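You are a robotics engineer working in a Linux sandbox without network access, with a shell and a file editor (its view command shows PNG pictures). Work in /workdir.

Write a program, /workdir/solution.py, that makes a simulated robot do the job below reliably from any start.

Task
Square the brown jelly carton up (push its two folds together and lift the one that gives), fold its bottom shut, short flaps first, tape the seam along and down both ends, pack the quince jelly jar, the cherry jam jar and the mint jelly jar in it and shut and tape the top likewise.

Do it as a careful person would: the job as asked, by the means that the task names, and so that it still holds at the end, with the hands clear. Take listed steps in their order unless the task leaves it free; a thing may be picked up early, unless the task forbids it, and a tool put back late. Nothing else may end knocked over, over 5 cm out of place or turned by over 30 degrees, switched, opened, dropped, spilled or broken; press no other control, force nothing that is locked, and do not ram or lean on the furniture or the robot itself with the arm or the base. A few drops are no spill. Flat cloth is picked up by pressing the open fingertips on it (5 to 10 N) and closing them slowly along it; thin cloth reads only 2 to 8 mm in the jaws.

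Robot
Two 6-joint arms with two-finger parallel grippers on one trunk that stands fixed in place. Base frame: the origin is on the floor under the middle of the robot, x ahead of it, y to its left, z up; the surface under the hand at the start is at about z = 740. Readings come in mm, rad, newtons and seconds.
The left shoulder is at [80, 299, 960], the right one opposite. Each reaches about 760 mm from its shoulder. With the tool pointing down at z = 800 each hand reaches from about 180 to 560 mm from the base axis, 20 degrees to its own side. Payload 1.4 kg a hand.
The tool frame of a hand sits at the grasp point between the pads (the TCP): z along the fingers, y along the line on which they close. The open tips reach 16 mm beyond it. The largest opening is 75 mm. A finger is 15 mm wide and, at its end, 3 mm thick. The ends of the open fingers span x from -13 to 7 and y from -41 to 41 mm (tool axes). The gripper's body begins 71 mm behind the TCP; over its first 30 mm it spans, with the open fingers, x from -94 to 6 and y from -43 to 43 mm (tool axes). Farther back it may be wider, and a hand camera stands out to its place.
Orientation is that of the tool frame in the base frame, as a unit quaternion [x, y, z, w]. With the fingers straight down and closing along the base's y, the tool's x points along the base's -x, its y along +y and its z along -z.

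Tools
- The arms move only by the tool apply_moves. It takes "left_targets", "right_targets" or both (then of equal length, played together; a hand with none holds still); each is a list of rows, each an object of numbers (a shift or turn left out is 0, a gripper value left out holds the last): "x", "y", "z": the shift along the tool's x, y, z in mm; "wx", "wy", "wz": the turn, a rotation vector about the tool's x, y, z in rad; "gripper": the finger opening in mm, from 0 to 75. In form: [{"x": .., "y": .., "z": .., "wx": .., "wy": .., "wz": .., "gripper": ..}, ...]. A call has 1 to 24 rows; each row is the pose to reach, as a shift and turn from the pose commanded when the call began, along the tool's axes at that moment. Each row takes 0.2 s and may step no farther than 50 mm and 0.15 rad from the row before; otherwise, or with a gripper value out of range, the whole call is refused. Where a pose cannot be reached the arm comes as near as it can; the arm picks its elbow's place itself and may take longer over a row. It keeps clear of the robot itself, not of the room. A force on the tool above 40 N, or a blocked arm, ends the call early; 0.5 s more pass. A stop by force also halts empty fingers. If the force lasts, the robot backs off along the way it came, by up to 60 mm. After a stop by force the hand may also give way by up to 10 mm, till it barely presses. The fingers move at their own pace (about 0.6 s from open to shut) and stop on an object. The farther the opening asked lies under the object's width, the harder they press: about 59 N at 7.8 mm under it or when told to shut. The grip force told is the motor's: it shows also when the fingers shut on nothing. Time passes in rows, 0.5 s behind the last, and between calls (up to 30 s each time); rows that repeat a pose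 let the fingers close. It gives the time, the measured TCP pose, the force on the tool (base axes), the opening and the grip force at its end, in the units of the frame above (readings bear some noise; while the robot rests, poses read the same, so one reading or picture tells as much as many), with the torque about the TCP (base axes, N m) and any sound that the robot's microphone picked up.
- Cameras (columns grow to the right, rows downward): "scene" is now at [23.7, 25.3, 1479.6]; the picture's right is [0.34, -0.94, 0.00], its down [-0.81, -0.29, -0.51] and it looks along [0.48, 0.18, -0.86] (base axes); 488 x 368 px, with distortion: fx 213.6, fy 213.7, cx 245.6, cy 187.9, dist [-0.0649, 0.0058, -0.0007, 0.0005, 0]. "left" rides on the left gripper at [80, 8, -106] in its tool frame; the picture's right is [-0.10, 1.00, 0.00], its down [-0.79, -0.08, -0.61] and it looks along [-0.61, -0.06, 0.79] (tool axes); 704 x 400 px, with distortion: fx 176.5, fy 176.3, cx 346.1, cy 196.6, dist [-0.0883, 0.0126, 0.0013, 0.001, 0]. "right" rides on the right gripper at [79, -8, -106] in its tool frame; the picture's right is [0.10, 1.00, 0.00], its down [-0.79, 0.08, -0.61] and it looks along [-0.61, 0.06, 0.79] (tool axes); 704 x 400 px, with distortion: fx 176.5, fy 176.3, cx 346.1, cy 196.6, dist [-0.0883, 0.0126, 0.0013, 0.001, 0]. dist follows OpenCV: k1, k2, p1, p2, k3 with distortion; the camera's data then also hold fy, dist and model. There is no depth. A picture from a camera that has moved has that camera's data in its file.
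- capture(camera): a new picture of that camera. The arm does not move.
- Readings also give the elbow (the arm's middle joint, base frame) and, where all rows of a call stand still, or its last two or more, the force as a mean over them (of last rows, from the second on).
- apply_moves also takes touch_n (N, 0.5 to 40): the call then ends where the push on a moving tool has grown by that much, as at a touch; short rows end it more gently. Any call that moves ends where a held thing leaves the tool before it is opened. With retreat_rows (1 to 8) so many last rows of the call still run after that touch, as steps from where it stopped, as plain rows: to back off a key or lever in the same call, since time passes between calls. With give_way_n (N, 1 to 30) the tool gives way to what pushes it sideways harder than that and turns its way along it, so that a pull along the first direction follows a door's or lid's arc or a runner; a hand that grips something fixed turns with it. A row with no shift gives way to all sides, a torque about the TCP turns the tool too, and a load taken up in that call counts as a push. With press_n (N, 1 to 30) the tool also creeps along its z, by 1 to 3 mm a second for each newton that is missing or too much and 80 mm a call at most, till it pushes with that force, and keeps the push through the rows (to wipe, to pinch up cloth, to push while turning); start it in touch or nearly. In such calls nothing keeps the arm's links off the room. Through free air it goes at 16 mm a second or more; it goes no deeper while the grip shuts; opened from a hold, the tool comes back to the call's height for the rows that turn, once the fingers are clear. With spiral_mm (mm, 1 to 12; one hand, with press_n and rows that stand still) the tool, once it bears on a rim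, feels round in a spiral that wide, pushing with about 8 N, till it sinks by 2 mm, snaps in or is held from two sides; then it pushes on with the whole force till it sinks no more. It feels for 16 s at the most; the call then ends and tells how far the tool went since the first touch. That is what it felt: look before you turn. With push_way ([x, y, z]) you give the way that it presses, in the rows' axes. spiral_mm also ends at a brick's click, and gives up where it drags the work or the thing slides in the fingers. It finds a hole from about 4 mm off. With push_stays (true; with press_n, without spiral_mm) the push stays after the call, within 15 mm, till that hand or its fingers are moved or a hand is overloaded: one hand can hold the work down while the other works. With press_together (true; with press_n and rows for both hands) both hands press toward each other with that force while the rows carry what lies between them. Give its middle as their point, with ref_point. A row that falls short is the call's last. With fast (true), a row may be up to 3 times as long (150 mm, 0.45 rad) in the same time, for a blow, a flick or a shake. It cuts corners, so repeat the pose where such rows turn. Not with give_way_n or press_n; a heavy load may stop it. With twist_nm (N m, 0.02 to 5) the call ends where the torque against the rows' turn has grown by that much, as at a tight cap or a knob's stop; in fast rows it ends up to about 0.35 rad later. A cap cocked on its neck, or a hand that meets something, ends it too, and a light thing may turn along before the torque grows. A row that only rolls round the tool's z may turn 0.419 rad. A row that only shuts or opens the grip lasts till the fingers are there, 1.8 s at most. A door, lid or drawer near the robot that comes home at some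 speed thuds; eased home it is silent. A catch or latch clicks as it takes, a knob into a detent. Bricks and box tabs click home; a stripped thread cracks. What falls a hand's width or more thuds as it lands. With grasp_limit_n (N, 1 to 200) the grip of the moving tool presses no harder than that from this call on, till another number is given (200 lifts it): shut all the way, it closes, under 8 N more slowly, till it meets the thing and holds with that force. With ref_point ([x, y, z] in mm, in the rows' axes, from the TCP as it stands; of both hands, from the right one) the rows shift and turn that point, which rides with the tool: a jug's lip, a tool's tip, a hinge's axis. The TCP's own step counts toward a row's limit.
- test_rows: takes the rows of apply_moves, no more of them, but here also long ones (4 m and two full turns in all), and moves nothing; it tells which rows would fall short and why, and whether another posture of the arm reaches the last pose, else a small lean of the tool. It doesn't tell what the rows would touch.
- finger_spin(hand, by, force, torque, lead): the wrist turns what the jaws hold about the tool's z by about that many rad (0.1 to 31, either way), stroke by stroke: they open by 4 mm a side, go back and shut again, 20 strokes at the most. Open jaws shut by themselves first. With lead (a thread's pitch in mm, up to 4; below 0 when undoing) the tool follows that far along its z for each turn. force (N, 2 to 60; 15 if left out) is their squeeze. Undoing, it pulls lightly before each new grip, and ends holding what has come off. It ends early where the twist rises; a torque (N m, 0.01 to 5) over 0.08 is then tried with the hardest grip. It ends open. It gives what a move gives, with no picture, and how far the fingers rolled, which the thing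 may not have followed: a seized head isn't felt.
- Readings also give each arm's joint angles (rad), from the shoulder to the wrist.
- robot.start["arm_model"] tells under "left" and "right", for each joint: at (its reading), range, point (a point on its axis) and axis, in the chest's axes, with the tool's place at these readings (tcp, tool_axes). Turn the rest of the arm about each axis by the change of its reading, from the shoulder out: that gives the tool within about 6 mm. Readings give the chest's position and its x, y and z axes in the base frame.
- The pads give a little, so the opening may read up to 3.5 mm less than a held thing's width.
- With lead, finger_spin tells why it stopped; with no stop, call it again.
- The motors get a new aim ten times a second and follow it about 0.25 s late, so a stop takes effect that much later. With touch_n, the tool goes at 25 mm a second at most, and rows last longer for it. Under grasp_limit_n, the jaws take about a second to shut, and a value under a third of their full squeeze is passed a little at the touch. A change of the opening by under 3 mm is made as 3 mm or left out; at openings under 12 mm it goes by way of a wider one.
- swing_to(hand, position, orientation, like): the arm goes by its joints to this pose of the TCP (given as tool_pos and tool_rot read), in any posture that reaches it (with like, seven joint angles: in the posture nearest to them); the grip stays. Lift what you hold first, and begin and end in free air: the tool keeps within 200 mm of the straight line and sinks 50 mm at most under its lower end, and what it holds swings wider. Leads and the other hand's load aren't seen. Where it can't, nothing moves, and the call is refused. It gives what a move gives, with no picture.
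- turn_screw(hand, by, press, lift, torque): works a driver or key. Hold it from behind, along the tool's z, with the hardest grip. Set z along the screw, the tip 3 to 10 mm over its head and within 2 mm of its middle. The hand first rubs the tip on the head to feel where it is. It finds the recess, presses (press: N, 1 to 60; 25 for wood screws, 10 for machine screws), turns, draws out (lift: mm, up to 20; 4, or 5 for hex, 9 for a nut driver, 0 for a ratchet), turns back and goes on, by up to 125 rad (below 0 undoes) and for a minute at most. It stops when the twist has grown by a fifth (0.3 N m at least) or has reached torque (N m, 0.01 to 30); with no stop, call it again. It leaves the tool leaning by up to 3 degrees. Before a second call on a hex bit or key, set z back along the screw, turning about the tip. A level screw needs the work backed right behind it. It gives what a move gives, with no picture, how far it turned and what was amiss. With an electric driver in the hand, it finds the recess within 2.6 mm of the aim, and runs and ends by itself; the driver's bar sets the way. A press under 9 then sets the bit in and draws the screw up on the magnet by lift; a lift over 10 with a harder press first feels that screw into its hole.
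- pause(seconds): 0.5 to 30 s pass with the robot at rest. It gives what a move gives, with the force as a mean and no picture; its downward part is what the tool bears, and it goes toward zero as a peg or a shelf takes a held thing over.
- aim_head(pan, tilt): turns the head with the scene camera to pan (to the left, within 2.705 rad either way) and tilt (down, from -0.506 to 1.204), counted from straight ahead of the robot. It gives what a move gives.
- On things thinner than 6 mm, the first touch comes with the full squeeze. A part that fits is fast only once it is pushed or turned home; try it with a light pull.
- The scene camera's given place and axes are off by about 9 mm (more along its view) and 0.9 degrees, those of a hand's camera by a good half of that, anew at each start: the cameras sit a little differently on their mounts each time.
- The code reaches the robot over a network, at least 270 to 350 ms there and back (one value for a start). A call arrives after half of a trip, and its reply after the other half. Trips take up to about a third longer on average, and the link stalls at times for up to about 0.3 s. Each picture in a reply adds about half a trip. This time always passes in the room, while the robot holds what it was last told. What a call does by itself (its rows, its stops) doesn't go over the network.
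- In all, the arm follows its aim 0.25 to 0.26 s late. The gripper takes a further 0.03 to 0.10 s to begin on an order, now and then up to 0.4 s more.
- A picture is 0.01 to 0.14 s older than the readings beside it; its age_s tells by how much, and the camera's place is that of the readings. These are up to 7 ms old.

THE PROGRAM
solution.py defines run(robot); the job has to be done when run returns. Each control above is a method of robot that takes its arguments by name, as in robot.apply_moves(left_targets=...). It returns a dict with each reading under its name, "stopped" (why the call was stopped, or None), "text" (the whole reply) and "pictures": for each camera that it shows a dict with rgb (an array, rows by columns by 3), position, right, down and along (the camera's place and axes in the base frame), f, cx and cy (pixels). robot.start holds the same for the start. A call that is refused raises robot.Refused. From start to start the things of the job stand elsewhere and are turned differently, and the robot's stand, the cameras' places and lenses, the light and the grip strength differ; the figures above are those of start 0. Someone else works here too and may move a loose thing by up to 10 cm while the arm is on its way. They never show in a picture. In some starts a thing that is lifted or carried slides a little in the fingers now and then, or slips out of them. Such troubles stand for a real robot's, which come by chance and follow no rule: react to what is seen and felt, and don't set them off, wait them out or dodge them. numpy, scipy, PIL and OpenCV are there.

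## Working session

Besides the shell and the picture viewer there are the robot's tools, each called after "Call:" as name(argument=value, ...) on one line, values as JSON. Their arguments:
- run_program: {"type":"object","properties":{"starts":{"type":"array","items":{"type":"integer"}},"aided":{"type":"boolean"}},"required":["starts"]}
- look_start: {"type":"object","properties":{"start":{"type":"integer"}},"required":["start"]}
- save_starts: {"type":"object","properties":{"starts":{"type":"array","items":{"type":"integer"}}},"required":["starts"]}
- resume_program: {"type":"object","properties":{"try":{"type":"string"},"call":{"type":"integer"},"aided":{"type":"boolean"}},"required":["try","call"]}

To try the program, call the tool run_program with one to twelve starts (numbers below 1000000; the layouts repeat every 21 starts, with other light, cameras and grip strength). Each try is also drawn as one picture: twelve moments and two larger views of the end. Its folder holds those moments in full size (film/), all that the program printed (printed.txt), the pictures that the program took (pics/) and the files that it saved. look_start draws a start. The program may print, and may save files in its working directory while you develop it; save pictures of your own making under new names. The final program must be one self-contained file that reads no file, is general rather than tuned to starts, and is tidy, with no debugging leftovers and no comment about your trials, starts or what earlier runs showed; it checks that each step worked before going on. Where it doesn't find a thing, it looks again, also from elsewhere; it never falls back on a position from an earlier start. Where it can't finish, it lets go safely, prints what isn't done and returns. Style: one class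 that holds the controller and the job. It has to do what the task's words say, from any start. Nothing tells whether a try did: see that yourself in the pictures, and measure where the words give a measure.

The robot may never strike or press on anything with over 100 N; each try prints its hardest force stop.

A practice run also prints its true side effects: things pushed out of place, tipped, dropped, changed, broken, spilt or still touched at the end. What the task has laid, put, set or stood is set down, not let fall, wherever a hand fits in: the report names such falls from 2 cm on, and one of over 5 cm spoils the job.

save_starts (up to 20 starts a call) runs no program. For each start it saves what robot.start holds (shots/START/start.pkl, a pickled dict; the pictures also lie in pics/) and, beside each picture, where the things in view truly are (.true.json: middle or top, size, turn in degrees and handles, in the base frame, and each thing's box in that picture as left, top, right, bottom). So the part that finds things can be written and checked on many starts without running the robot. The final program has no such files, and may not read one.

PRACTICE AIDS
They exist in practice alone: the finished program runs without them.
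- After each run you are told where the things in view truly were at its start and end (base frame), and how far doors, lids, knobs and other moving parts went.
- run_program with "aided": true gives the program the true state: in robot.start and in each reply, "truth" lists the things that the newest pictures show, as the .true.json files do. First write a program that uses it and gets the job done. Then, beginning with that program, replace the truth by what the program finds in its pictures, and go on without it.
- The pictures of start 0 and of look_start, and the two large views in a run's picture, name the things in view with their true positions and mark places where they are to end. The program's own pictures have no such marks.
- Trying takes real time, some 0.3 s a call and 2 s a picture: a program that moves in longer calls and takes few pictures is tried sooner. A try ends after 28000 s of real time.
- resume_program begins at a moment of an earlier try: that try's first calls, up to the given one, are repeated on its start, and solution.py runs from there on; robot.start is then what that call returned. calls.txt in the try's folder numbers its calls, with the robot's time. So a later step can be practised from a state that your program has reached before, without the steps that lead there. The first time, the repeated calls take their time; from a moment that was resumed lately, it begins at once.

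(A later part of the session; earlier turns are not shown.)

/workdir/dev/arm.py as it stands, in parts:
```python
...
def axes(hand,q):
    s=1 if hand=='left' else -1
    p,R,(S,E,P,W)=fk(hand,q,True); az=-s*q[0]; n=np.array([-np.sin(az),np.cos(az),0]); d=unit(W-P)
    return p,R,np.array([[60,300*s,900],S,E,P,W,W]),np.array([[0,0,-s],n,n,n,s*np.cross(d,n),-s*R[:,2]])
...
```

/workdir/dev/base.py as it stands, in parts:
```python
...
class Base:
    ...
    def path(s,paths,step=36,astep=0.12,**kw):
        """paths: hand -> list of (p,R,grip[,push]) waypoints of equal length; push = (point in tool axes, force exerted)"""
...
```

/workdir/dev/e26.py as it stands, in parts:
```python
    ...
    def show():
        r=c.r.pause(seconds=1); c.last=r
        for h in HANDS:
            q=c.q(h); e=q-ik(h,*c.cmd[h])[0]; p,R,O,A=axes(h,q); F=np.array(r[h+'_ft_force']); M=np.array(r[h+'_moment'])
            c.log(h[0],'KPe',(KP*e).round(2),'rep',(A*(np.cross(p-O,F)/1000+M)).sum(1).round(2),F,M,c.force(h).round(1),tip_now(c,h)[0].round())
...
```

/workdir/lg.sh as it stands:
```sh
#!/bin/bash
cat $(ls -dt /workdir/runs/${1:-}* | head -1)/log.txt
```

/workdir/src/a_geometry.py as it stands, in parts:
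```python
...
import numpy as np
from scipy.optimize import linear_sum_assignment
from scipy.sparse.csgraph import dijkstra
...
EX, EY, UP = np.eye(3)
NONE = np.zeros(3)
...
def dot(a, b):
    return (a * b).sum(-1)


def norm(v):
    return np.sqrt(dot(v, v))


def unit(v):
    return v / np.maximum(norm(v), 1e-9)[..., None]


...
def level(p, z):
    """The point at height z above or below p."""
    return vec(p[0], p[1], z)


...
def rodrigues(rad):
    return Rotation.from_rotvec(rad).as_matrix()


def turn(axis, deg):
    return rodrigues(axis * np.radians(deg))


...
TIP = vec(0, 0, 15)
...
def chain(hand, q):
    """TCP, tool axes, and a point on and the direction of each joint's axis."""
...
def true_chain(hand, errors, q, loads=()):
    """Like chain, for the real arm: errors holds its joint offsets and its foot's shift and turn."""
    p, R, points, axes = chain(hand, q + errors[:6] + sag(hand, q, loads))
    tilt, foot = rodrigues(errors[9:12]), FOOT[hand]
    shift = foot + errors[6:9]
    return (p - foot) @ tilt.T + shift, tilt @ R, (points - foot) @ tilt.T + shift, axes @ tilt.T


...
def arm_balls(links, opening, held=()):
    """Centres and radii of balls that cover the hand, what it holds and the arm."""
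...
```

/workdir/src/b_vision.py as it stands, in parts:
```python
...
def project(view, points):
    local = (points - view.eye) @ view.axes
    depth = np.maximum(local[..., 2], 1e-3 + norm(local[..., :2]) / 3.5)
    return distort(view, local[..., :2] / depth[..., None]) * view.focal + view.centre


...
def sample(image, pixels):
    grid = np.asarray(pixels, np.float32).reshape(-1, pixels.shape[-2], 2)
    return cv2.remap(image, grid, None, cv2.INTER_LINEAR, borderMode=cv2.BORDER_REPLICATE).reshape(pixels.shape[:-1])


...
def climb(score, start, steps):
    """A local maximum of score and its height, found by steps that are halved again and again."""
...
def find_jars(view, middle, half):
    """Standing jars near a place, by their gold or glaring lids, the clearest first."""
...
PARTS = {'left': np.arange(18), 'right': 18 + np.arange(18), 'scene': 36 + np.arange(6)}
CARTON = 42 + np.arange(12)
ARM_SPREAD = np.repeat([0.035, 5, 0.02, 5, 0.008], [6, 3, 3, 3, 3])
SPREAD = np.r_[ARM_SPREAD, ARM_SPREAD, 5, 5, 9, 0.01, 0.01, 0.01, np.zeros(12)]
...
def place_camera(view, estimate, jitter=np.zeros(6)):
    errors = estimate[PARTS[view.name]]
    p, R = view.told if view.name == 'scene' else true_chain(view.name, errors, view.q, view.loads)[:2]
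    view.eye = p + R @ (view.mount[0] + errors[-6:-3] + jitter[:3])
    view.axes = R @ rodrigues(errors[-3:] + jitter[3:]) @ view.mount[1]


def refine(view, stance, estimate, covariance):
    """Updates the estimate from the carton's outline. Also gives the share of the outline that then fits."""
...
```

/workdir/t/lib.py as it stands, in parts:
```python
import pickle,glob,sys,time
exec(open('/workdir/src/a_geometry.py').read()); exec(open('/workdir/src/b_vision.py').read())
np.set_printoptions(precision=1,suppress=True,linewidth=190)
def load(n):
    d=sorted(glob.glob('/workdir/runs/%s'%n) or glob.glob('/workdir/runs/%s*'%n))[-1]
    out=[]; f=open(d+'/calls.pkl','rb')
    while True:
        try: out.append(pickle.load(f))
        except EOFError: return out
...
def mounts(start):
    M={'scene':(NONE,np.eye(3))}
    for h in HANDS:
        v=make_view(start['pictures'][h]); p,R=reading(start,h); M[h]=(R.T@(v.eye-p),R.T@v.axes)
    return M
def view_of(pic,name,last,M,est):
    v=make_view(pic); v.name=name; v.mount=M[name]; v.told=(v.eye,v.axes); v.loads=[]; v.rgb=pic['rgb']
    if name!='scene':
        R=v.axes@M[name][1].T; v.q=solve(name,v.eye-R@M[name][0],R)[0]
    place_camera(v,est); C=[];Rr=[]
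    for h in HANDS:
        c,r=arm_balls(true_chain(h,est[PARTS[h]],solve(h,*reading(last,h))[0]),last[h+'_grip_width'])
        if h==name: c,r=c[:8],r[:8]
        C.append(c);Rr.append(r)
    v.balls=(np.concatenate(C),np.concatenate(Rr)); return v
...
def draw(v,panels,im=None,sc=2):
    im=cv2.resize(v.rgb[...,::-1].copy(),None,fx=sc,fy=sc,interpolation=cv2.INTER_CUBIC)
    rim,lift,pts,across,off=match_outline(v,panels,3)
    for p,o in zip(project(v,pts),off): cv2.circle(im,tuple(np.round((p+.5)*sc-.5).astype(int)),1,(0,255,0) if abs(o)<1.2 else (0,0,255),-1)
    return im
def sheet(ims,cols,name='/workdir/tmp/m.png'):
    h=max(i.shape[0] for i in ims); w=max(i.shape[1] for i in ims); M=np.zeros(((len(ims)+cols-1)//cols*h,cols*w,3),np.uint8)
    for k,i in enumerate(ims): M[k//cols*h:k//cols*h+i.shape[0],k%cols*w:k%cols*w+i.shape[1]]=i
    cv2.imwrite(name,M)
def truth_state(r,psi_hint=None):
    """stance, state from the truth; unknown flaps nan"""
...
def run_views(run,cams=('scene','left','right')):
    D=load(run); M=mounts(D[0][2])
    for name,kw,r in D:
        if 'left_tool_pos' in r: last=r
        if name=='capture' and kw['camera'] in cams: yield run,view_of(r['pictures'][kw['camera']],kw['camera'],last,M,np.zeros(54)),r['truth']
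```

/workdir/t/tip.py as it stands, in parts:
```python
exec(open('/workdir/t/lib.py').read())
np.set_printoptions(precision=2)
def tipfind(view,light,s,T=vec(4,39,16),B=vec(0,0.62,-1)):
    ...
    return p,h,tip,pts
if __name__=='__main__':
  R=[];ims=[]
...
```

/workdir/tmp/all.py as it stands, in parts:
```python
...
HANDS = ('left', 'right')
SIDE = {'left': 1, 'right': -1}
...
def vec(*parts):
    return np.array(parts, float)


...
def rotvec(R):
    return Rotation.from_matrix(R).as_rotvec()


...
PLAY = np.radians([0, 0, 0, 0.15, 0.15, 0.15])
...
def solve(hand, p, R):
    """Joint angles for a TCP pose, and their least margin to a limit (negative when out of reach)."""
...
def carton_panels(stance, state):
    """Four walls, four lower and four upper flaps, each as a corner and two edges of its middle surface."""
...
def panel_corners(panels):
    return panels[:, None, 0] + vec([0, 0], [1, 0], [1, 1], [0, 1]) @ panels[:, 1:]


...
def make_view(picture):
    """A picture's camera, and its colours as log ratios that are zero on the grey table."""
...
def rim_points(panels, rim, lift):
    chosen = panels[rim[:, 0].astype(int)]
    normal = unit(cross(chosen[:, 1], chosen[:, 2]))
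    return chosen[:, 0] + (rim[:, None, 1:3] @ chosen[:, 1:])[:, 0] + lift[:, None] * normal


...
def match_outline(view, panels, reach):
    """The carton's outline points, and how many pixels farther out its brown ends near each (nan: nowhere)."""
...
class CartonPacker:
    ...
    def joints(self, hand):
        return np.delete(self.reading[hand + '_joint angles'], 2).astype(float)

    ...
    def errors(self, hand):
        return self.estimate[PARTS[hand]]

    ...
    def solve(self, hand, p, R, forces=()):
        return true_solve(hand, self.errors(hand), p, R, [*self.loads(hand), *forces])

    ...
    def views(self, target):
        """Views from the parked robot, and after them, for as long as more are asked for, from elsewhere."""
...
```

View /workdir/tmp/m.png

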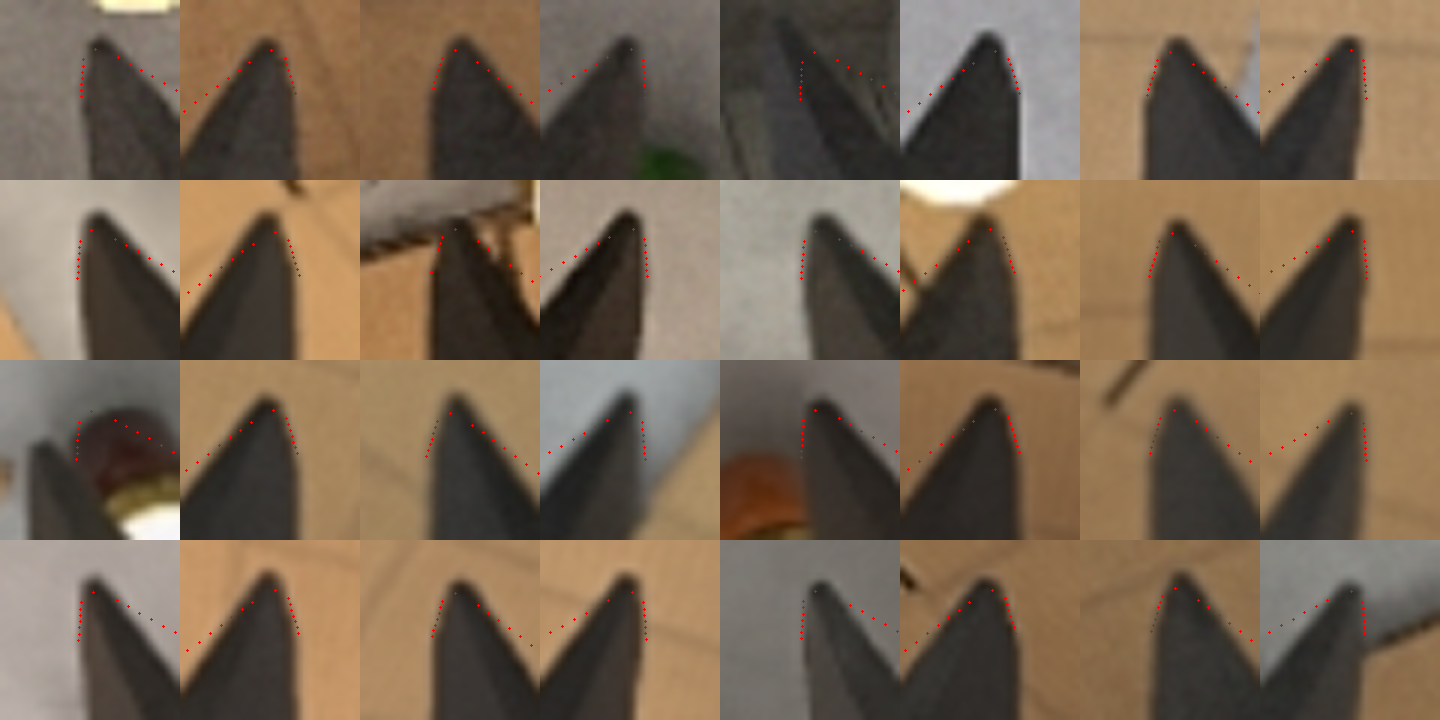

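```bash
cd /workdir && cat > t/tip2.py <<'E'
exec(open('/workdir/t/tip.py').read().split("if __name__")[0])
V=[]
for k in range(20):
    S=pickle.load(open('/workdir/shots/%d/start.pkl'%k,'rb')); M=mounts(S)
    for h in HANDS:
        v=make_view(S['pictures'][h]); v.eye,v.axes=M[h]; V.append(v)
for B in [(0,.45,-1),(0,.35,-1),(0,.25,-1),(-.2,.45,-1),(-.2,.6,-1),(-.4,.6,-1),(-.4,.75,-1),(.2,.2,-1)]:
    R=np.array([[np.r_[p-tip,sc] for s in (1,-1) for p,sc,tip,_ in [tipfind(v,v.light,s,B=vec(*B))]] for v in V])
    ok=R[:,:,2].min(1)>.7; Q=R[ok]
    print(B,ok.sum(),'score',np.median(R[0::2,:,2],0),np.median(R[1::2,:,2],0),'mean',Q[:,:,:2].mean((0,1)),'sep',(Q[:,0,0]-Q[:,1,0]).mean().round(2),(Q[:,0,0]-Q[:,1,0]).std().round(2),'roll',(Q[:,0,1]-Q[:,1,1]).mean().round(2),(Q[:,0,1]-Q[:,1,1]).std().round(2))
E
python3 t/tip2.py
```

```text
(0, 0.45, -1) 38 score [0.91 1.08] [1.04 0.98] mean [-0.83 -1.  ] sep 0.65 5.12 roll 0.18 3.27
(0, 0.35, -1) 38 score [1.01 1.14] [1.11 1.09] mean [-0.83 -1.45] sep 1.19 5.1 roll 0.22 3.22
(0, 0.25, -1) 38 score [1.08 1.18] [1.15 1.16] mean [-0.91 -2.33] sep 1.63 4.3 roll -0.17 1.01
(-0.2, 0.45, -1) 38 score [1.05 1.18] [1.15 1.13] mean [-0.91 -2.16] sep 1.5 4.31 roll -0.18 1.12
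(-0.2, 0.6, -1) 38 score [0.92 1.12] [1.08 1.01] mean [-0.83 -1.22] sep 0.89 5.1 roll 0.15 3.23
(-0.4, 0.6, -1) 38 score [1.05 1.18] [1.16 1.14] mean [-0.92 -2.33] sep 1.63 4.31 roll -0.21 1.26
(-0.4, 0.75, -1) 38 score [0.93 1.15] [1.12 1.03] mean [-1.04 -1.64] sep 0.69 4.3 roll -0.31 1.06
(0.2, 0.2, -1) 38 score [1.01 1.11] [1.08 1.09] mean [-1.06 -1.55] sep 0.56 4.3 roll -0.27 0.85
```

```bash
cd /workdir && python3 - <<'E'
import re
s=open('src/b_vision.py').read()
s=s.replace('''ARM_SPREAD = np.repeat([0.035, 5, 0.02, 5, 0.008], [6, 3, 3, 3, 3])''','''ARM_SPREAD = np.repeat([0.035, 5, 0.02, 1, 0.006], [6, 3, 3, 3, 3])''')
s=s.replace('''    view.eye = p + R @ (view.mount[0] + errors[-6:-3] + jitter[:3])
    view.axes = R @ rodrigues(errors[-3:] + jitter[3:]) @ view.mount[1]
''','''    twist = rodrigues(errors[-3:] + jitter[3:])
    view.eye = p + R @ (TIP + twist @ (view.mount[0] - TIP) + errors[-6:-3] + jitter[:3])
    view.axes = R @ twist @ view.mount[1]


def camera_mount(views):
    """The place of a hand's camera in its tool's axes, from where the dark corners of the open fingers show."""
    view, light = views[0], np.mean([view.light for view in views], 0)
    view.eye, view.axes = view.mount
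    corners, steps, seen = vec((7, 39, 16), (7, -39, 16)), np.arange(1.5, 8)[:, None], []
    for corner in corners:
        mirror, pixel = np.sign(corner), project(view, corner)
        edges = project(view, corner + mirror * [-1.5 * EY - steps * EX, EY + steps * vec(0, 0.5, -2)]) - pixel
        across = unit(edges[:, -1:] - edges[:, :1])[..., ::-1] * [1, -1]
        across *= np.sign(dot(across, edges[:, -1:] - edges[::-1, -1:]))[..., None]

        def score(at):
            outer, inner = (sample(light, at[..., None, None, :] + edges + s * across) for s in (1, -1))
            return np.tanh(2 * (outer - inner)).mean((-1, -2))

        trials = pixel + vec(*product(range(-18, 19), repeat=2))
        seen.append(climb(score, trials[score(trials).argmax()], vec(0.5, 0.5))[0])

    def misses(eye):
        view.eye = eye
        return (project(view, corners) - seen).ravel()

    return least_squares(misses, view.eye).x, view.axes
''')
open('src/b_vision.py','w').write(s)
s=open('src/a_geometry.py').read()
s=s.replace('import linear_sum_assignment','import least_squares, linear_sum_assignment')
open('src/a_geometry.py','w').write(s)
E
cat > t/cal.py <<'E'
exec(open('/workdir/t/lib.py').read())
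def views_of(D,M,a,b,est):
    out=[]
    for k,(n,kw,r) in enumerate(D[:b]):
        if 'left_tool_pos' in r: last=r
        if n=='capture' and k>=a:
            c=kw['camera']; v=view_of(r['pictures'][c],c,last,M,est); v.k=k; v.truth=r['truth']; v.last=last
            if c!='scene': v.q=np.delete(last[c+'_joint angles'],2).astype(float)
            out.append(v)
    return out
def replace(v,est,M):
    v.mount=M[v.name]; place_camera(v,est); C=[];Rr=[]
    for h in HANDS:
        c,r=arm_balls(true_chain(h,est[PARTS[h]],np.delete(v.last[h+'_joint angles'],2).astype(float)),v.last[h+'_grip_width'])
        if h==v.name: c,r=c[:8],r[:8]
        C.append(c);Rr.append(r)
    v.balls=(np.concatenate(C),np.concatenate(Rr)); return v
def calibrate(run,tips=True,passes=1,verbose=True):
    D=load(run); M={'scene':(NONE,np.eye(3))}
    for h in HANDS:
        v=make_view(D[0][2]['pictures'][h]); p,R=chain(h,np.delete(D[0][2][h+'_joint angles'],2).astype(float))[:2]; M[h]=(v.eye-p)@R,R.T@v.axes
    end=[int(l.split('call ')[1].split()[0]) for l in open(glob.glob('/workdir/runs/'+run)[0]+'/log.txt') if l.startswith('== 2')][0]
    est=np.zeros(54); V=views_of(D,M,8,end+1,est)
    tr=[truth_state(dict(truth=v.truth))[1] for v in V]; tr=[t for t in tr if t is not None and len(t)==12][0]; tr[4:]=0
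    sp=SPREAD.copy()
    for h in HANDS:
        if tips:
            old=M[h][0]; M[h]=camera_mount([v for v in V if v.name==h][-7:]); 
            if verbose: print(h,'mount shift',M[h][0]-old)
        else: sp[PARTS[h][12:15]]=5
    est[CARTON]=tr; est[CARTON[:2]]+=[10,5]; sp[CARTON[:4]]=20,20,6,.3; cov=np.diag(sp**2); sh=[]
    for v in [V[0]]+[v for v in V if v.name!='scene']:
        e,c,share=refine(replace(v,est,M),'lying',est,cov); sh.append(share)
        if share>.55: est,cov=e,c
    if verbose: print('shares',np.array(sh)*100); print('carton',est[CARTON][:4],'true',tr[:4])
    return D,M,est,cov,tr,end
if __name__=='__main__':
  for run in sys.argv[1:]:
    for tips in (False,True):
        print('==',run,tips); D,M,est,cov,tr,end=calibrate(run,tips)
        for h in HANDS: e=est[PARTS[h]]; print(h,np.degrees(e[:6]),e[6:9],np.degrees(e[9:12]),e[12:15],np.degrees(e[15:]))
        G=turn(UP,tr[2]-est[CARTON][2]); err={}
        for v in views_of(D,M,end,len(D),est):
            replace(v,est,M); T=[np.array(t['centre']) for t in v.truth if 'jar' in t['name'] and not t.get('tilt')]
            for j in find_jars(v,vec(480,0),650):
                at=G@(j.at-level(est[CARTON],0))+level(tr,0)
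                for t in T:
                    if norm((at-t)[:2])<30: err.setdefault((tuple(t[:2].round().astype(int).tolist()),v.name,int(norm(v.eye-at)<300)),[]).append((at-t)[:2])
        print('; '.join('%s %s%s %s'%(k[0],k[1][0],'*'*k[2],np.median(e,0)) for k,e in sorted(err.items())))
E
python3 t/cal.py 064_start6 064_start11 064_start0
```

```text
== 064_start6 False
shares [ 96.7  94.1  98.2 100.   94.9  97.7  99.   81.5  95.7  95.2  92.9  93.8  86.2  95.2  96.6]
carton [ 461.9  -52.7 -104.3    1.9] true [ 460.1  -47.5 -103.9    2. ]
left [-0.3  0.1  0.2 -1.  -2.5  4.7] [-0.7  2.9 -0.7] [ 0.2 -0.9  0.1] [ 6.6  4.6 -6.4] [-0.3  0.2 -0.2]
right [-0.1  0.8 -0.7  1.6  1.1 -1.6] [ 6.7 -0.8 -4.4] [ 0.4 -0.7 -0. ] [ 5.4 -0.9 -1.6] [ 0.4 -0.1 -0. ]
(263, -419) l [-2.5 16. ]; (263, -419) r [ 0.5 -0.2]; (263, -419) r* [0.7 0.7]; (263, -419) s [0.1 1.8]; (336, -267) l [-5.1  7.9]; (336, -267) r [ 0.1 -2.3]; (336, -267) r* [-1.6  0.1]; (336, -267) s [-0.4  1.2]; (517, 249) l* [-1.5 -2.3]; (517, 249) r [-2.4 -3.9]; (517, 249) s [-2.   0.5]; (635, -6) l [-6.4  2.4]; (635, -6) r [-4.2  1.2]; (635, -6) s [-0.   1.7]
== 064_start6 True
left mount shift [ 8.8  5.  -4.2]
right mount shift [ 8.4 -1.2  2. ]
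shares [ 96.7  94.9  99.1 100.   94.9  97.7  97.9  81.5  95.6  97.3  91.8  92.7  88.   93.3 100. ]
carton [ 463.4  -53.1 -104.3    1.9] true [ 460.1  -47.5 -103.9    2. ]
left [-0.3  0.3  0.  -1.1 -2.5  4.8] [-0.6  4.   1.6] [ 0.2 -0.8  0.1] [-0.7 -0.  -0.6] [-0.3  0.1 -0.1]
right [-0.1  0.8 -1.2  1.9  1.1 -1.8] [ 5.9 -1.6 -3.3] [ 0.4 -0.5 -0. ] [-1.7  0.2 -1. ] [ 0.3 -0.2 -0.1]
(263, -419) l [-3.5 17. ]; (263, -419) r [-6.2 -2. ]; (263, -419) r* [-1.3 -1.2]; (263, -419) s [-0.9  2. ]; (336, -267) l [-5.7 10.7]; (336, -267) r [-3.3 -4. ]; (336, -267) r* [-4.1 -0.9]; (336, -267) s [-6.3  3.4]; (517, 249) l* [-1.8 -2.4]; (517, 249) r [-6.8 -7.4]; (517, 249) s [-2.2  0.8]; (635, -6) l [-7.2  4.9]; (635, -6) r [-8.7 -1.1]; (635, -6) s [-0.3  2.1]
== 064_start11 False
shares [ 97.2  83.6  95.3  94.2  83.9  97.4  83.3  95.   96.5  97.1  91.1  82.1  97.8 100.   94.8]
carton [ 499.2 -248.1 -151.8    1.7] true [ 502.8 -254.3 -152.4    2. ]
left [ 0.3 -0.3  1.   3.9  3.4 -2.8] [ 6.5 -0.6  2.6] [ 0.3 -0.7 -0.1] [ 1.7 -1.   2.9] [ 0.2 -0.2  0.1]
right [ 0.9  0.2 -0.1 -0.2 -0.6 -1.2] [-1.1 -3.2 -2.7] [-0.5 -0.9  0.3] [-2.3 -1.6  5.3] [-0.6 -0.1 -0. ]
(226, -618) r [ 2.2 -4.6]; (226, -618) r* [ 5.9 -7.2]; (226, -618) s [-0.6  0.7]; (401, -95) l [-8.   8.2]; (401, -95) r [ -1.5 -12.1]; (401, -95) r* [-7.9 -6.4]; (401, -95) s [ 0.4 -1.8]; (514, -2) l [-7.  4.]; (514, -2) r [ -5.  -17.5]; (514, -2) r* [-15.6 -11.7]; (514, -2) s [-0.7 -2.2]; (689, -18) l [-2.8 -1.4]; (689, -18) r [-12.7  -2.4]; (689, -18) s [-1.2 -2.3]
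== 064_start11 True
left mount shift [ 0.6 -0.2  2. ]
right mount shift [-1.3  0.4  7. ]
shares [ 97.2  84.1  96.1  93.   84.5  97.4  82.5  95.   95.9  97.1  89.4  81.5  97.3 100.   94.8]
carton [ 499.8 -247.2 -151.7    1.6] true [ 502.8 -254.3 -152.4    2. ]
left [ 0.3 -0.3  0.9  4.   3.5 -2.7] [ 7.  -0.8  1.2] [ 0.3 -0.7 -0.1] [ 0.6 -0.5  0.2] [ 0.2 -0.1  0.1]
right [ 1.   0.2 -0.3 -0.1 -0.6 -1.3] [-1.7 -3.3 -1.8] [-0.5 -0.8  0.3] [-0.6 -1.1 -0.2] [-0.5 -0.2  0.1]
(226, -618) r [ 1.5 -4.9]; (226, -618) r* [ 4.2 -7.8]; (226, -618) s [-0.7  1. ]; (401, -95) l [-7.2  7.4]; (401, -95) r [ -2.9 -12.5]; (401, -95) r* [-8.5 -5. ]; (401, -95) s [ 0.4 -1.9]; (514, -2) l [-6.2  2.9]; (514, -2) r [ -7.  -18.1]; (514, -2) r* [-15.8 -10.5]; (514, -2) s [-0.5 -2.1]; (689, -18) l [-3.3 -0.9]; (689, -18) r [-12.   -1.4]; (689, -18) s [-1.4 -2. ]
== 064_start0 False
shares [99.  96.3 98.3 98.  98.  98.  97.4 61.5 95.6 98.9 99.  96.3 87.4 89.8 95.7]
carton [564.4 146.2   8.2   1.7] true [561.7 146.8   8.1   2. ]
left [ 0.3  0.5 -0.2 -2.1  1.5  0.7] [-4.3 -1.7 -0.2] [-0.1 -0.9 -0.1] [-1.5 -5.1 -0.1] [ 0. -0. -0.]
right [ 0.4  0.1  0.2 -0.   2.1  0.2] [ 4.8  1.5 -3. ] [ 0.  -1.1  0.1] [-4.5 -0.3  1.8] [-0.2  0.6  0. ]
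(256, 480) l [1.  0.1]; (256, 480) l* [ 2.1 -1.8]; (256, 480) s [-2.5 -1.8]; (259, -419) r* [-4.9 -2.3]; (259, -419) s [-0.9 -0.3]; (264, 201) l [-0.6  4.7]; (264, 201) l* [-0.4  0.5]; (264, 201) r [-1.8 -9.4]; (264, 201) s [-5.9 -1.8]; (372, 409) l [0.5 0.7]; (372, 409) l* [-0.2 -0.8]; (372, 409) r [ -3.4 -16.3]; (372, 409) s [-1.5 -1.2]; (381, 483) l [0.3 0. ]; (381, 483) s [-5.5 -4. ]; (477, -93) l [-0.   5.1]; (477, -93) r [-6.  -9.4]; (477, -93) r* [-1.5  2.8]; (477, -93) s [-1.3 -0.7]
== 064_start0 True
left mount shift [-0.5 -4.9  2.4]
right mount shift [-3.2 -0.7  4.6]
shares [ 99.   96.3  97.8  98.   98.1  97.   97.4  61.5  94.6  97.9 100.   95.8  85.1  90.9  93. ]
carton [565.8 146.7   8.2   1.7] true [561.7 146.8   8.1   2. ]
left [ 0.3  0.7 -0.5 -2.1  1.5  0.7] [-4.7 -0.7  1.1] [-0.1 -0.9 -0.1] [-0.3 -0.2 -0.7] [ 0. -0. -0.]
right [ 0.4  0.2  0.  -0.1  2.   0.2] [ 4.3  0.3 -2.2] [-0.1 -1.1  0.1] [-0.9 -0.  -0.9] [-0.2  0.6  0. ]
(256, 480) l [-0.1  1.3]; (256, 480) l* [ 1.  -1.6]; (256, 480) s [-2.7 -2.1]; (259, -419) r* [-6.2 -4.6]; (259, -419) s [-0.3 -0.2]; (264, 201) l [-2.  6.]; (264, 201) l* [-1.8  0.8]; (264, 201) r [ -2.5 -15.1]; (264, 201) s [-5.8 -2.1]; (372, 409) l [-0.8  2. ]; (372, 409) l* [-2.  -0.6]; (372, 409) r [ -4.9 -23.4]; (372, 409) s [-4.9 -4.6]; (381, 483) l [-1.1  1.2]; (381, 483) s [-2.4 -2.5]; (477, -93) l [-2.   7.2]; (477, -93) r [ -7.7 -11.7]; (477, -93) r* [-3.   2.6]; (477, -93) s [-0.7 -0.7]
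```

```bash
cd /workdir && cat > t/ba.py <<'E'
exec(open('/workdir/t/cal.py').read().split("if __name__")[0])
import os
def extract(run):
    f='/workdir/tmp/ba_%s.pkl'%run
    if os.path.exists(f): return pickle.load(open(f,'rb'))
    D,M,est,cov,tr,end=calibrate(run,True,verbose=False); out=[]
    for v in views_of(D,M,8,len(D),est):
        st,t=truth_state(dict(truth=v.truth),tr[2])
        if st!='lying' or t[3]>4: continue
        t[4:]=0; e=est.copy(); e[CARTON]=t; e[CARTON[:3]]+=(est[CARTON]-tr)[:3]; sp=np.zeros(54); sp[CARTON[:3]]=4,4,1; sp[PARTS[v.name][-6:]]=[4]*3+[.01]*3
        e2,c,share=refine(replace(v,e,M),'lying',e,np.diag(sp**2))
        if share<.75: continue
        rim,lift,pts,across,off=match_outline(v,carton_panels('lying',e2[CARTON]),3); ok=np.abs(off)<1.2
        if ok.sum()<60: continue
        px=project(v,pts)+off[:,None]*across; P=rim_points(carton_panels('lying',t),rim,lift)
        out.append(dict(run=run,name=v.name,k=v.k,q=getattr(v,'q',None),told=v.told,mount=M[v.name],P=P[ok],px=px[ok],n=across[ok],focal=v.focal,centre=v.centre,dist=v.dist,eye=v.eye,axes=v.axes,rim=rim[ok]))
    pickle.dump((out,est),open(f,'wb')); return out,est
def cam(o,eye,axes,intr=np.zeros(4)):
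    d=o['dist'].copy(); d[0]+=intr[3]
    return SimpleNamespace(eye=eye,axes=axes,focal=o['focal']*(1+intr[0]),centre=o['centre']+intr[1:3],dist=d)
def res(o,v,dz=0,grow=0):
    P=o['P']+dz*UP
    return dot(project(v,P)-o['px'],o['n'])+grow
if __name__=='__main__':
  np.set_printoptions(precision=3)
  for run in sys.argv[1:]:
    O,est=extract(run)
    for h in HANDS:
        V=[o for o in O if o['name']==h][:12]
        def f(x,free):
            return np.concatenate([res(o,cam(o,o['eye']+x[5+6*i:8+6*i],rodrigues(x[8+6*i:11+6*i]/200)@o['axes'],x[:4]*[.01,1,1,.01]*free),0,x[4]) for i,o in enumerate(V)]+[x[:4]*.01])
        a=least_squares(f,np.zeros(5+6*len(V)),args=(0,)); b=least_squares(f,a.x,args=(1,)); sd=np.sqrt(np.diag(np.linalg.inv(b.jac.T@b.jac)))[:5]*b.fun.std()
        print(run,h,len(V),'rms %.3f -> %.3f'%(a.fun.std(),b.fun.std()),'grow',a.x[4].round(2),'f%,cx,cy,k1%,grow',b.x[:5].round(2),sd.round(2))
E
python3 t/ba.py 064_start6 064_start11 064_start0
```

```text
064_start6 left 12 rms 0.384 -> 0.380 grow 0.0 f%,cx,cy,k1%,grow [-1.05 -1.72 -3.34  0.26  0.14] [0.29 0.63 0.76 0.14 0.14]
064_start6 right 10 rms 0.435 -> 0.426 grow -0.03 f%,cx,cy,k1%,grow [ 0.19 -0.75 -1.78 -0.48 -0.39] [0.3  0.66 0.58 0.11 0.15]
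064_start11 left 12 rms 0.400 -> 0.395 grow 0.07 f%,cx,cy,k1%,grow [3.2  4.71 9.11 0.28 0.27] [0.58 1.09 2.37 0.18 0.16]
064_start11 right 12 rms 0.428 -> 0.425 grow -0.51 f%,cx,cy,k1%,grow [-0.24  0.57  1.91  0.03 -0.48] [0.19 0.28 0.6  0.08 0.16]
064_start0 left 3 rms 0.394 -> 0.391 grow -0.35 f%,cx,cy,k1%,grow [-0.27  0.03  1.98 -0.18 -0.37] [0.42 0.73 1.43 0.27 0.31]
064_start0 right 7 rms 0.393 -> 0.392 grow 0.72 f%,cx,cy,k1%,grow [-0.21  1.22 -1.02 -0.    0.95] [0.31 0.6  0.83 0.15 0.23]
```

```bash
cd /workdir && cat > t/ba2.py <<'E'
exec(open('/workdir/t/ba.py').read().split("if __name__")[0])
np.set_printoptions(precision=2)
runs=sys.argv[1:]; O=[]
for run in runs:
    o,est=extract(run); O+=[x for x in o if x['name']!='scene'][:24]
keys=sorted({(int(r[0]),int(r[3]),int(r[4])) for o in O for r in o['rim']})
cnt={k:sum(1 for o in O for r in o['rim'] if (int(r[0]),int(r[3]),int(r[4]))==k) for k in keys}; keys=[k for k in keys if cnt[k]>30]
# linear: per view pose eliminated
A=[];B=[]
for o in O:
    v=cam(o,o['eye'],o['axes']); x=least_squares(lambda x:res(o,cam(o,o['eye']+x[:3],rodrigues(x[3:]/200)@o['axes'])),np.zeros(6)); v=cam(o,o['eye']+x.x[:3],rodrigues(x.x[3:]/200)@o['axes'])
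    D=load_t=None
    J=np.zeros((len(o['P']),2*len(keys))); base=project(v,o['P'])
    Jp=np.stack([dot(project(v,o['P']+e)-base,o['n']) for e in np.eye(3)],1)
    for i,r in enumerate(o['rim']):
        k=(int(r[0]),int(r[3]),int(r[4]))
        if k in keys: j=keys.index(k); J[i,2*j]=norm(Jp[i,:2]); J[i,2*j+1]=Jp[i,2]
    Q=np.eye(len(J))-x.jac@np.linalg.pinv(x.jac); A.append(Q@J); B.append(x.fun)
A=np.concatenate(A);B=np.concatenate(B); s=np.linalg.solve(A.T@A+np.eye(A.shape[1])*.3,-A.T@B); print(B.std(),(B+A@s).std())
for j,k in enumerate(keys): print(k,cnt[k],s[2*j:2*j+2])
P=carton_panels('lying',np.r_[0,0,0,2,np.zeros(8)]); print(panel_corners(P).round(1)[:,:,:].reshape(12,-1))
E
python3 t/ba2.py 064_start6 064_start11 064_start0
```

```text
Traceback (most recent call last):
  File "/workdir/t/ba2.py", line 1, in <module>
    exec(open('/workdir/t/ba.py').read().split("if __name__")[0])
    ~~~~^^^^^^^^^^^^^^^^^^^^^^^^^^^^^^^^^^^^^^^^^^^^^^^^^^^^^^^^^
  File "<string>", line 1
    exec(open('/workdir/t/cal.py').read().split("
                                                ^
SyntaxError: unterminated string literal (detected at line 1)
```

```bash
cd /workdir && sed -i 's/^if __name__==.__main__.:/#MAIN\nif 1:/' t/cal.py t/ba.py && sed -i 's/split("if __name__")/split("\\n#"+"MAIN")/' t/ba.py t/ba2.py && python3 t/ba2.py 064_start6 064_start11 064_start0
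```

```text
0.4060317192135917 0.2417892361273211
(0, -1, 0) 299 [1.86 1.07]
(1, 1, 0) 223 [0.12 1.25]
(2, -1, 0) 323 [ 0.15 -1.51]
(3, 1, 0) 376 [ 1.61 -1.44]
(4, -1, 0) 252 [0.32 2.18]
(4, 0, 1) 703 [-0.2  -0.02]
(5, 0, 1) 178 [2.53 3.1 ]
(5, 1, 0) 200 [-1.58  2.12]
(6, -1, 0) 320 [-1.54 -0.77]
(6, 0, 1) 653 [ 0.39 -0.29]
(7, 0, 1) 141 [ 1.23 -1.67]
(7, 1, 0) 350 [ 0.23 -0.54]
(8, -1, 0) 292 [0.28 2.3 ]
(8, 0, 1) 374 [-0.57  1.43]
(9, 1, 0) 190 [-1.46  1.56]
(10, -1, 0) 311 [-1.62 -0.96]
(10, 0, 1) 869 [ 0.19 -0.64]
(11, 0, 1) 524 [ 0.89 -1.1 ]
(11, 1, 0) 384 [ 0.23 -0.71]
[[-185.   -50.5  741.5   35.   -50.5  741.5   35.    50.5  741.5 -185.    50.5  741.5]
 [  35.1  -46.8  741.5  185.   -46.8  746.7  185.    46.8  746.7   35.1   46.8  741.5]
 [ 185.   -50.5  749.7  -35.   -50.5  749.7  -35.    50.5  749.7  185.    50.5  749.7]
 [ -35.1  -46.8  749.7 -185.   -46.8  744.5 -185.    46.8  744.5  -35.1   46.8  749.7]
 [-183.   -50.5  741.5   33.   -50.5  741.5   33.  -126.5  741.5 -183.  -126.5  741.5]
 [  37.1  -46.8  741.6  183.   -46.8  746.7  183.  -122.8  746.7   37.1 -122.8  741.6]
 [ 183.   -50.5  749.7  -33.   -50.5  749.7  -33.  -126.5  749.7  183.  -126.5  749.7]
 [ -37.1  -46.8  749.7 -183.   -46.8  744.6 -183.  -122.8  744.6  -37.1 -122.8  749.7]
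 [-183.    50.5  741.5   33.    50.5  741.5   33.   126.5  741.5 -183.   126.5  741.5]
 [  37.1   46.8  741.6  183.    46.8  746.7  183.   122.8  746.7   37.1  122.8  741.6]
 [ 183.    50.5  749.7  -33.    50.5  749.7  -33.   126.5  749.7  183.   126.5  749.7]
 [ -37.1   46.8  749.7 -183.    46.8  744.6 -183.   122.8  744.6  -37.1  122.8  749.7]]
```

```bash
cd /workdir && python3 - <<'E'
exec(open('/workdir/t/lib.py').read())
D=load('064_start0'); T={}
for n,kw,r in D[:66]:
    for t in r.get('truth',[]): T[t['name']]=t
st,s=truth_state(dict(truth=list(T.values()))); print(s)
R=turn(UP,s[2])
for k,t in T.items():
    if 'carton' in k: print(k[18:],((np.array(t['centre'])-level(s,0))@R) if 'centre' in t else '',{a:b for a,b in t.items() if a in('size','now','tilt','yaw')},((np.array(t['pivot'])-level(s,0))@R) if 'pivot' in t else '')
    elif 'jar' in k: print(t)
E
```

```text
[561.8 146.8   8.1   2.    0.   -0.    0.    0.    0.   -0.    0.    0. ]
{'name': 'quince jelly jar', 'centre': [372.0, 409.0, 776.0], 'size': [54.0, 54.0, 72.0], 'yaw': 60.0, 'tilt': 0, 'foot_top_z': [740.0, 812.0]}
 inside  {'size': [208.0, 138.0], 'yaw': 8.0} 
{'name': 'cherry jam jar', 'centre': [264.0, 201.0, 776.0], 'size': [54.0, 54.0, 72.0], 'yaw': 71.0, 'tilt': 0, 'foot_top_z': [740.0, 812.0]}
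{'name': 'mint jelly jar', 'centre': [477.0, -93.0, 776.0], 'size': [54.0, 54.0, 72.0], 'yaw': 130.0, 'tilt': 0, 'foot_top_z': [740.0, 812.0]}
 left bottom flap [-109.9  -85.1  748. ] {'now': 0.0} [-110.5  -46.6  748. ]
 left wall [-109.9   -0.2  748. ] {'now': 2.0} [-35.1   0.2 749. ]
 front bottom flap [-75.1 -89.  742. ] {'now': 0.0} [-74.7 -50.7 742. ]
 left top flap [-109.9   84.6  748. ] {'now': 0.0} [-110.2   47.3  748. ]
 front top flap [-75.   88.7 742. ] {'now': 0.0} [-75.4  50.4 742. ]
 back bottom flap [ 74.4 -89.2 751. ] {'now': 0.0} [ 74.8 -50.9 751. ]
 back top flap [ 74.5  88.6 751. ] {'now': 0.0} [ 75.2  51.1 751. ]
 back wall [ 74.9  -0.4 751. ] {'now': 178.0} [185.1   0.  749. ]
 right top flap [110.3  84.5 744. ] {'now': -0.0} [110.   47.1 744. ]
 [ 284.1 -169.7  873. ] {'size': [420.0, 193.0, 265.0], 'yaw': -97.0, 'tilt': 0} 
 [-74.5  -0.2 742. ] {'size': [220.0, 101.0, 4.0], 'yaw': 8.0, 'tilt': 0} 
 right bottom flap [110.3 -85.3 744. ] {'now': -0.0} [109.7 -46.8 744. ]
```

```bash
cd /workdir && cat > t/ba3.py <<'E'
exec(open('/workdir/t/ba.py').read().split("\n#"+"MAIN")[0])
np.set_printoptions(precision=2)
runs=sys.argv[1:]; O=[]; E={}
for run in runs:
    o,est=extract(run); E[run]=est; seen=[]
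    for x in o:
        if x['name']!='scene' and not any(y['name']==x['name'] and norm(y['q']-x['q'])<.05 for y in seen): seen.append(x)
    O+=seen
keys=sorted({(int(r[0]),int(r[3]),int(r[4])) for o in O for r in o['rim']})
# free poses + shape offsets
A=[];B=[];X=[]
for o in O:
    o['P']=o['P']+UP*1.0
    x=least_squares(lambda x:res(o,cam(o,o['eye']+x[:3],rodrigues(x[3:]/200)@o['axes'])),np.zeros(6)); v=cam(o,o['eye']+x.x[:3],rodrigues(x.x[3:]/200)@o['axes'])
    J=np.zeros((len(o['P']),2*len(keys))); base=project(v,o['P'])
    Jp=np.stack([dot(project(v,o['P']+e)-base,o['n']) for e in np.eye(3)],1)
    for i,r in enumerate(o['rim']):
        j=keys.index((int(r[0]),int(r[3]),int(r[4]))); J[i,2*j]=norm(Jp[i,:2]); J[i,2*j+1]=Jp[i,2]*.3
    Q=np.eye(len(J))-x.jac@np.linalg.pinv(x.jac); A.append(Q@J); B.append(x.fun); X.append((x,J))
A=np.concatenate(A);B=np.concatenate(B); s=np.linalg.solve(A.T@A+np.eye(A.shape[1])*.5,-A.T@B); print(len(O),B.std(),(B+A@s).std())
print({k:s[2*j:2*j+2].round(1).tolist() for j,k in enumerate(keys) if np.abs(s[2*j])>.3})
for o,(x,J) in zip(O,X):
    dx=-np.linalg.pinv(x.jac)@(J@s); y=x.x+dx; o['eye2']=o['eye']+y[:3]; o['axes2']=rodrigues(y[3:]/200)@o['axes']; H=x.jac.T@x.jac/(.25**2*8)
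    o['C']=np.linalg.inv(H); o['dx']=dx
print('pose change by shape',np.mean([o['dx'] for o in O],0),np.std([o['dx'] for o in O],0),'sd',np.mean([np.sqrt(np.diag(o['C'])) for o in O],0))
pickle.dump((O,E),open('/workdir/tmp/poses.pkl','wb'))
E
python3 t/ba3.py 064_start6 064_start11 064_start0
cat > t/ba4.py <<'E'
exec(open('/workdir/t/lib.py').read())
np.set_printoptions(precision=2)
O,E=pickle.load(open('/workdir/tmp/poses.pkl','rb')); G=sorted({(o['run'],o['name']) for o in O}); G0=GIVE.copy(); P0=PLAY.copy()
SP=np.r_[np.repeat([0.035,5,0.02,1.0,0.006],[6,3,3,3,3])]
def pose(o,e,g):
    global GIVE,PLAY
    GIVE=G0*(1+g[:6]); PLAY=P0+np.radians(g[6:12])*.1
    v=SimpleNamespace(name=o['name'],q=o['q'],loads=[],mount=(o['mount'][0]+g[12:15]*[1,SIDE[o['name']],1],o['mount'][1])); est=np.zeros(54); est[PARTS[o['name']]]=e; place_camera(v,est); return v
def rr(o,v): return np.r_[v.eye-o['eye2'],200*rotvec(v.axes@o['axes2'].T)]
W=[np.linalg.cholesky(np.linalg.inv(o['C']+np.eye(6)*.3**2)).T for o in O]
def f(x,free):
    g=x[:15]*free; return np.concatenate([w@rr(o,pose(o,x[15+18*G.index((o['run'],o['name'])):][:18]*SP,g)) for o,w in zip(O,W)]+[x[15:],x[:15]*.2])
for name,free in (('none',np.zeros(15)),('mount',np.r_[np.zeros(12),1,1,1]),('all',np.ones(15))):
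    r=least_squares(f,np.zeros(15+18*len(G)),args=(free,),max_nfev=6); x=r.x; print(name,'chi2',(r.fun**2).sum().round(),len(O)*6,'give',x[:6],'play',x[6:12],'mount',x[12:15]); print('  sd',np.sqrt(np.diag(np.linalg.inv(r.jac.T@r.jac)))[:15])
    R=np.array([rr(o,pose(o,x[15+18*G.index((o['run'],o['name'])):][:18]*SP,x[:15]*free)) for o in O]); print('  resid',R.std(0))
    if name!='mount':
      for i,g in enumerate(G): e=x[15+18*i:][:18]*SP; print('  ',g,np.degrees(e[:6]),e[6:9],np.degrees(e[9:12]),e[12:15],np.degrees(e[15:]))
E
python3 t/ba4.py
```

```text
61 0.40467746716225933 0.2521698581017447
{(0, -1, 0): [1.4, 1.6], (1, 1, 0): [1.1, 2.4], (2, -1, 0): [0.9, -3.8], (3, 0, -1): [-0.5, -0.0], (3, 0, 1): [0.7, 0.4], (3, 1, 0): [0.9, -4.6], (5, -1, 0): [0.6, -0.2], (5, 0, 1): [1.0, 2.7], (5, 1, 0): [-0.4, 3.9], (6, -1, 0): [-0.7, -2.1], (6, 0, -1): [-0.3, -0.1], (6, 0, 1): [0.3, -1.5], (6, 1, 0): [-1.0, -0.2], (7, 0, 1): [0.5, -1.6], (8, 0, 1): [-0.4, 3.5], (9, 1, 0): [-0.3, 2.7], (10, -1, 0): [-0.7, -2.4], (10, 1, 0): [-1.6, -0.4], (11, -1, 0): [-0.8, -0.2], (11, 0, 1): [0.4, -2.2], (11, 1, 0): [-0.4, -3.0]}
pose change by shape [-2.24  0.25  2.17  0.62 -0.64 -0.31] [ 9.99  6.06 10.85  3.72  3.51  2.01] sd [5.94 4.   6.69 2.29 2.48 1.44]
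none chi2 1415.0 366 give [0. 0. 0. 0. 0. 0.] play [0. 0. 0. 0. 0. 0.] mount [0. 0. 0.]
  sd [5. 5. 5. 5. 5. 5. 5. 5. 5. 5. 5. 5. 5. 5. 5.]
  resid [8.87 6.22 9.37 3.18 5.64 2.29]
   ('064_start0', 'left') [ 0.32  0.74 -1.32 -1.33  1.55  0.69] [-8.73  0.55 -0.16] [-0.18 -0.81 -0.11] [-1.73 -0.2  -0.82] [ 0.06  0.05 -0.  ]
   ('064_start0', 'right') [ 0.25 -0.83  0.95 -0.21  2.05  0.03] [ 1.3   3.83 -3.82] [ 0.05 -0.86  0.08] [-1.71 -0.45 -2.35] [-0.29  0.65  0.04]
   ('064_start11', 'left') [ 0.99  0.46  0.18  4.23  3.38 -2.5 ] [18.36  2.93  0.1 ] [-0.04 -0.98 -0.32] [-1.12 -0.43  1.5 ] [ 0.22 -0.01  0.11]
   ('064_start11', 'right') [ 0.2  -0.23 -0.32  0.33 -0.49 -1.48] [-0.03 -1.58 -4.17] [-0.3  -0.92  0.06] [-3.06  0.08 -0.21] [-0.42 -0.02 -0.05]
   ('064_start6', 'left') [-0.5   0.49 -0.06 -1.11 -2.66  5.08] [-3.51  8.16  1.84] [ 0.31 -0.95  0.16] [-1.57 -0.55 -2.65] [-0.46  0.23 -0.1 ]
   ('064_start6', 'right') [ 0.26  0.36 -0.67  1.76  1.05 -1.54] [ 6.37  1.31 -4.  ] [ 0.07 -0.7   0.09] [-2.85 -0.21 -2.64] [ 0.4  -0.09 -0.03]
mount chi2 1374.0 366 give [0. 0. 0. 0. 0. 0.] play [0. 0. 0. 0. 0. 0.] mount [-2.28 -0.07 -1.82]
  sd [5.   5.   5.   5.   5.   5.   5.   5.   5.   5.   5.   5.   0.43 0.47 0.49]
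  resid [8.84 6.21 9.35 3.17 5.63 2.29]
all chi2 1310.0 366 give [ 0.   -0.74 -0.71  0.94 -0.18 -0.  ] play [-0.    1.96 -0.7  -0.09  0.1   0.  ] mount [-2.07 -0.11 -0.64]
  sd [5.   0.12 0.61 0.28 0.52 5.   5.   4.28 4.31 0.3  0.4  5.   0.43 0.47 0.53]
  resid [8.93 6.16 9.33 3.15 5.71 2.29]
   ('064_start0', 'left') [ 0.25  0.88 -0.83 -1.49  1.52  0.56] [-8.49 -0.24 -0.4 ] [-0.22 -0.86 -0.08] [-0.29 -0.06 -0.57] [ 0.06  0.08 -0.01]
   ('064_start0', 'right') [ 0.32 -0.32  0.82 -0.23  2.14  0.09] [ 0.72  2.6  -3.71] [ 0.14 -0.94  0.11] [ 0.29 -0.61 -1.06] [-0.32  0.65  0.06]
   ('064_start11', 'left') [ 1.03  0.82  0.21  4.14  3.45 -2.49] [18.01  3.23  0.19] [-0.11 -1.03 -0.33] [ 0.83 -0.28  2.17] [0.23 0.01 0.1 ]
   ('064_start11', 'right') [ 0.21  0.14 -0.5   0.38 -0.48 -1.45] [-1.74 -2.51 -3.48] [-0.27 -0.94  0.07] [-0.78  0.03  1.87] [-0.41 -0.02 -0.05]
   ('064_start6', 'left') [-0.51  0.83 -0.1  -1.12 -2.63  5.03] [-4.65  8.32  2.39] [ 0.27 -0.97  0.17] [ 0.46 -0.34 -1.31] [-0.45  0.25 -0.12]
   ('064_start6', 'right') [ 0.23  0.8  -0.73  1.64  1.06 -1.56] [ 5.05  0.9  -2.73] [ 0.09 -0.7   0.07] [-0.61 -0.06 -1.12] [ 0.39 -0.11 -0.04]
```

```bash
cd /workdir && cat > t/z.py <<'E'
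exec(open('/workdir/t/cal.py').read().split("\n#"+"MAIN")[0])
ims=[]
for run,ks in (('064_start6',(2,10)),('064_start0',(3,11)),):
    D,M,est,cov,tr,end=calibrate(run,True,verbose=False); V=[v for v in views_of(D,M,8,end,est) if v.name!='scene']
    for k in ks:
        v=replace(V[k],est,M); sp=np.zeros(54); sp[PARTS[v.name][-6:]]=[4]*3+[.01]*3; refine(v,'lying',est,np.diag(sp**2))
        P=carton_panels('lying',est[CARTON]); im=draw(v,P,sc=4); c=project(v,panel_corners(P).reshape(-1,3)); x0,y0=np.maximum(c.min(0)-6,0).astype(int)*4; x1,y1=(c.max(0)+6).astype(int)*4
        ims.append(cv2.rotate(im[y0:y1,x0:x1][:640,:900],cv2.ROTATE_180))
sheet(ims,2)
E
python3 t/z.py
```

```text
(no output)
```

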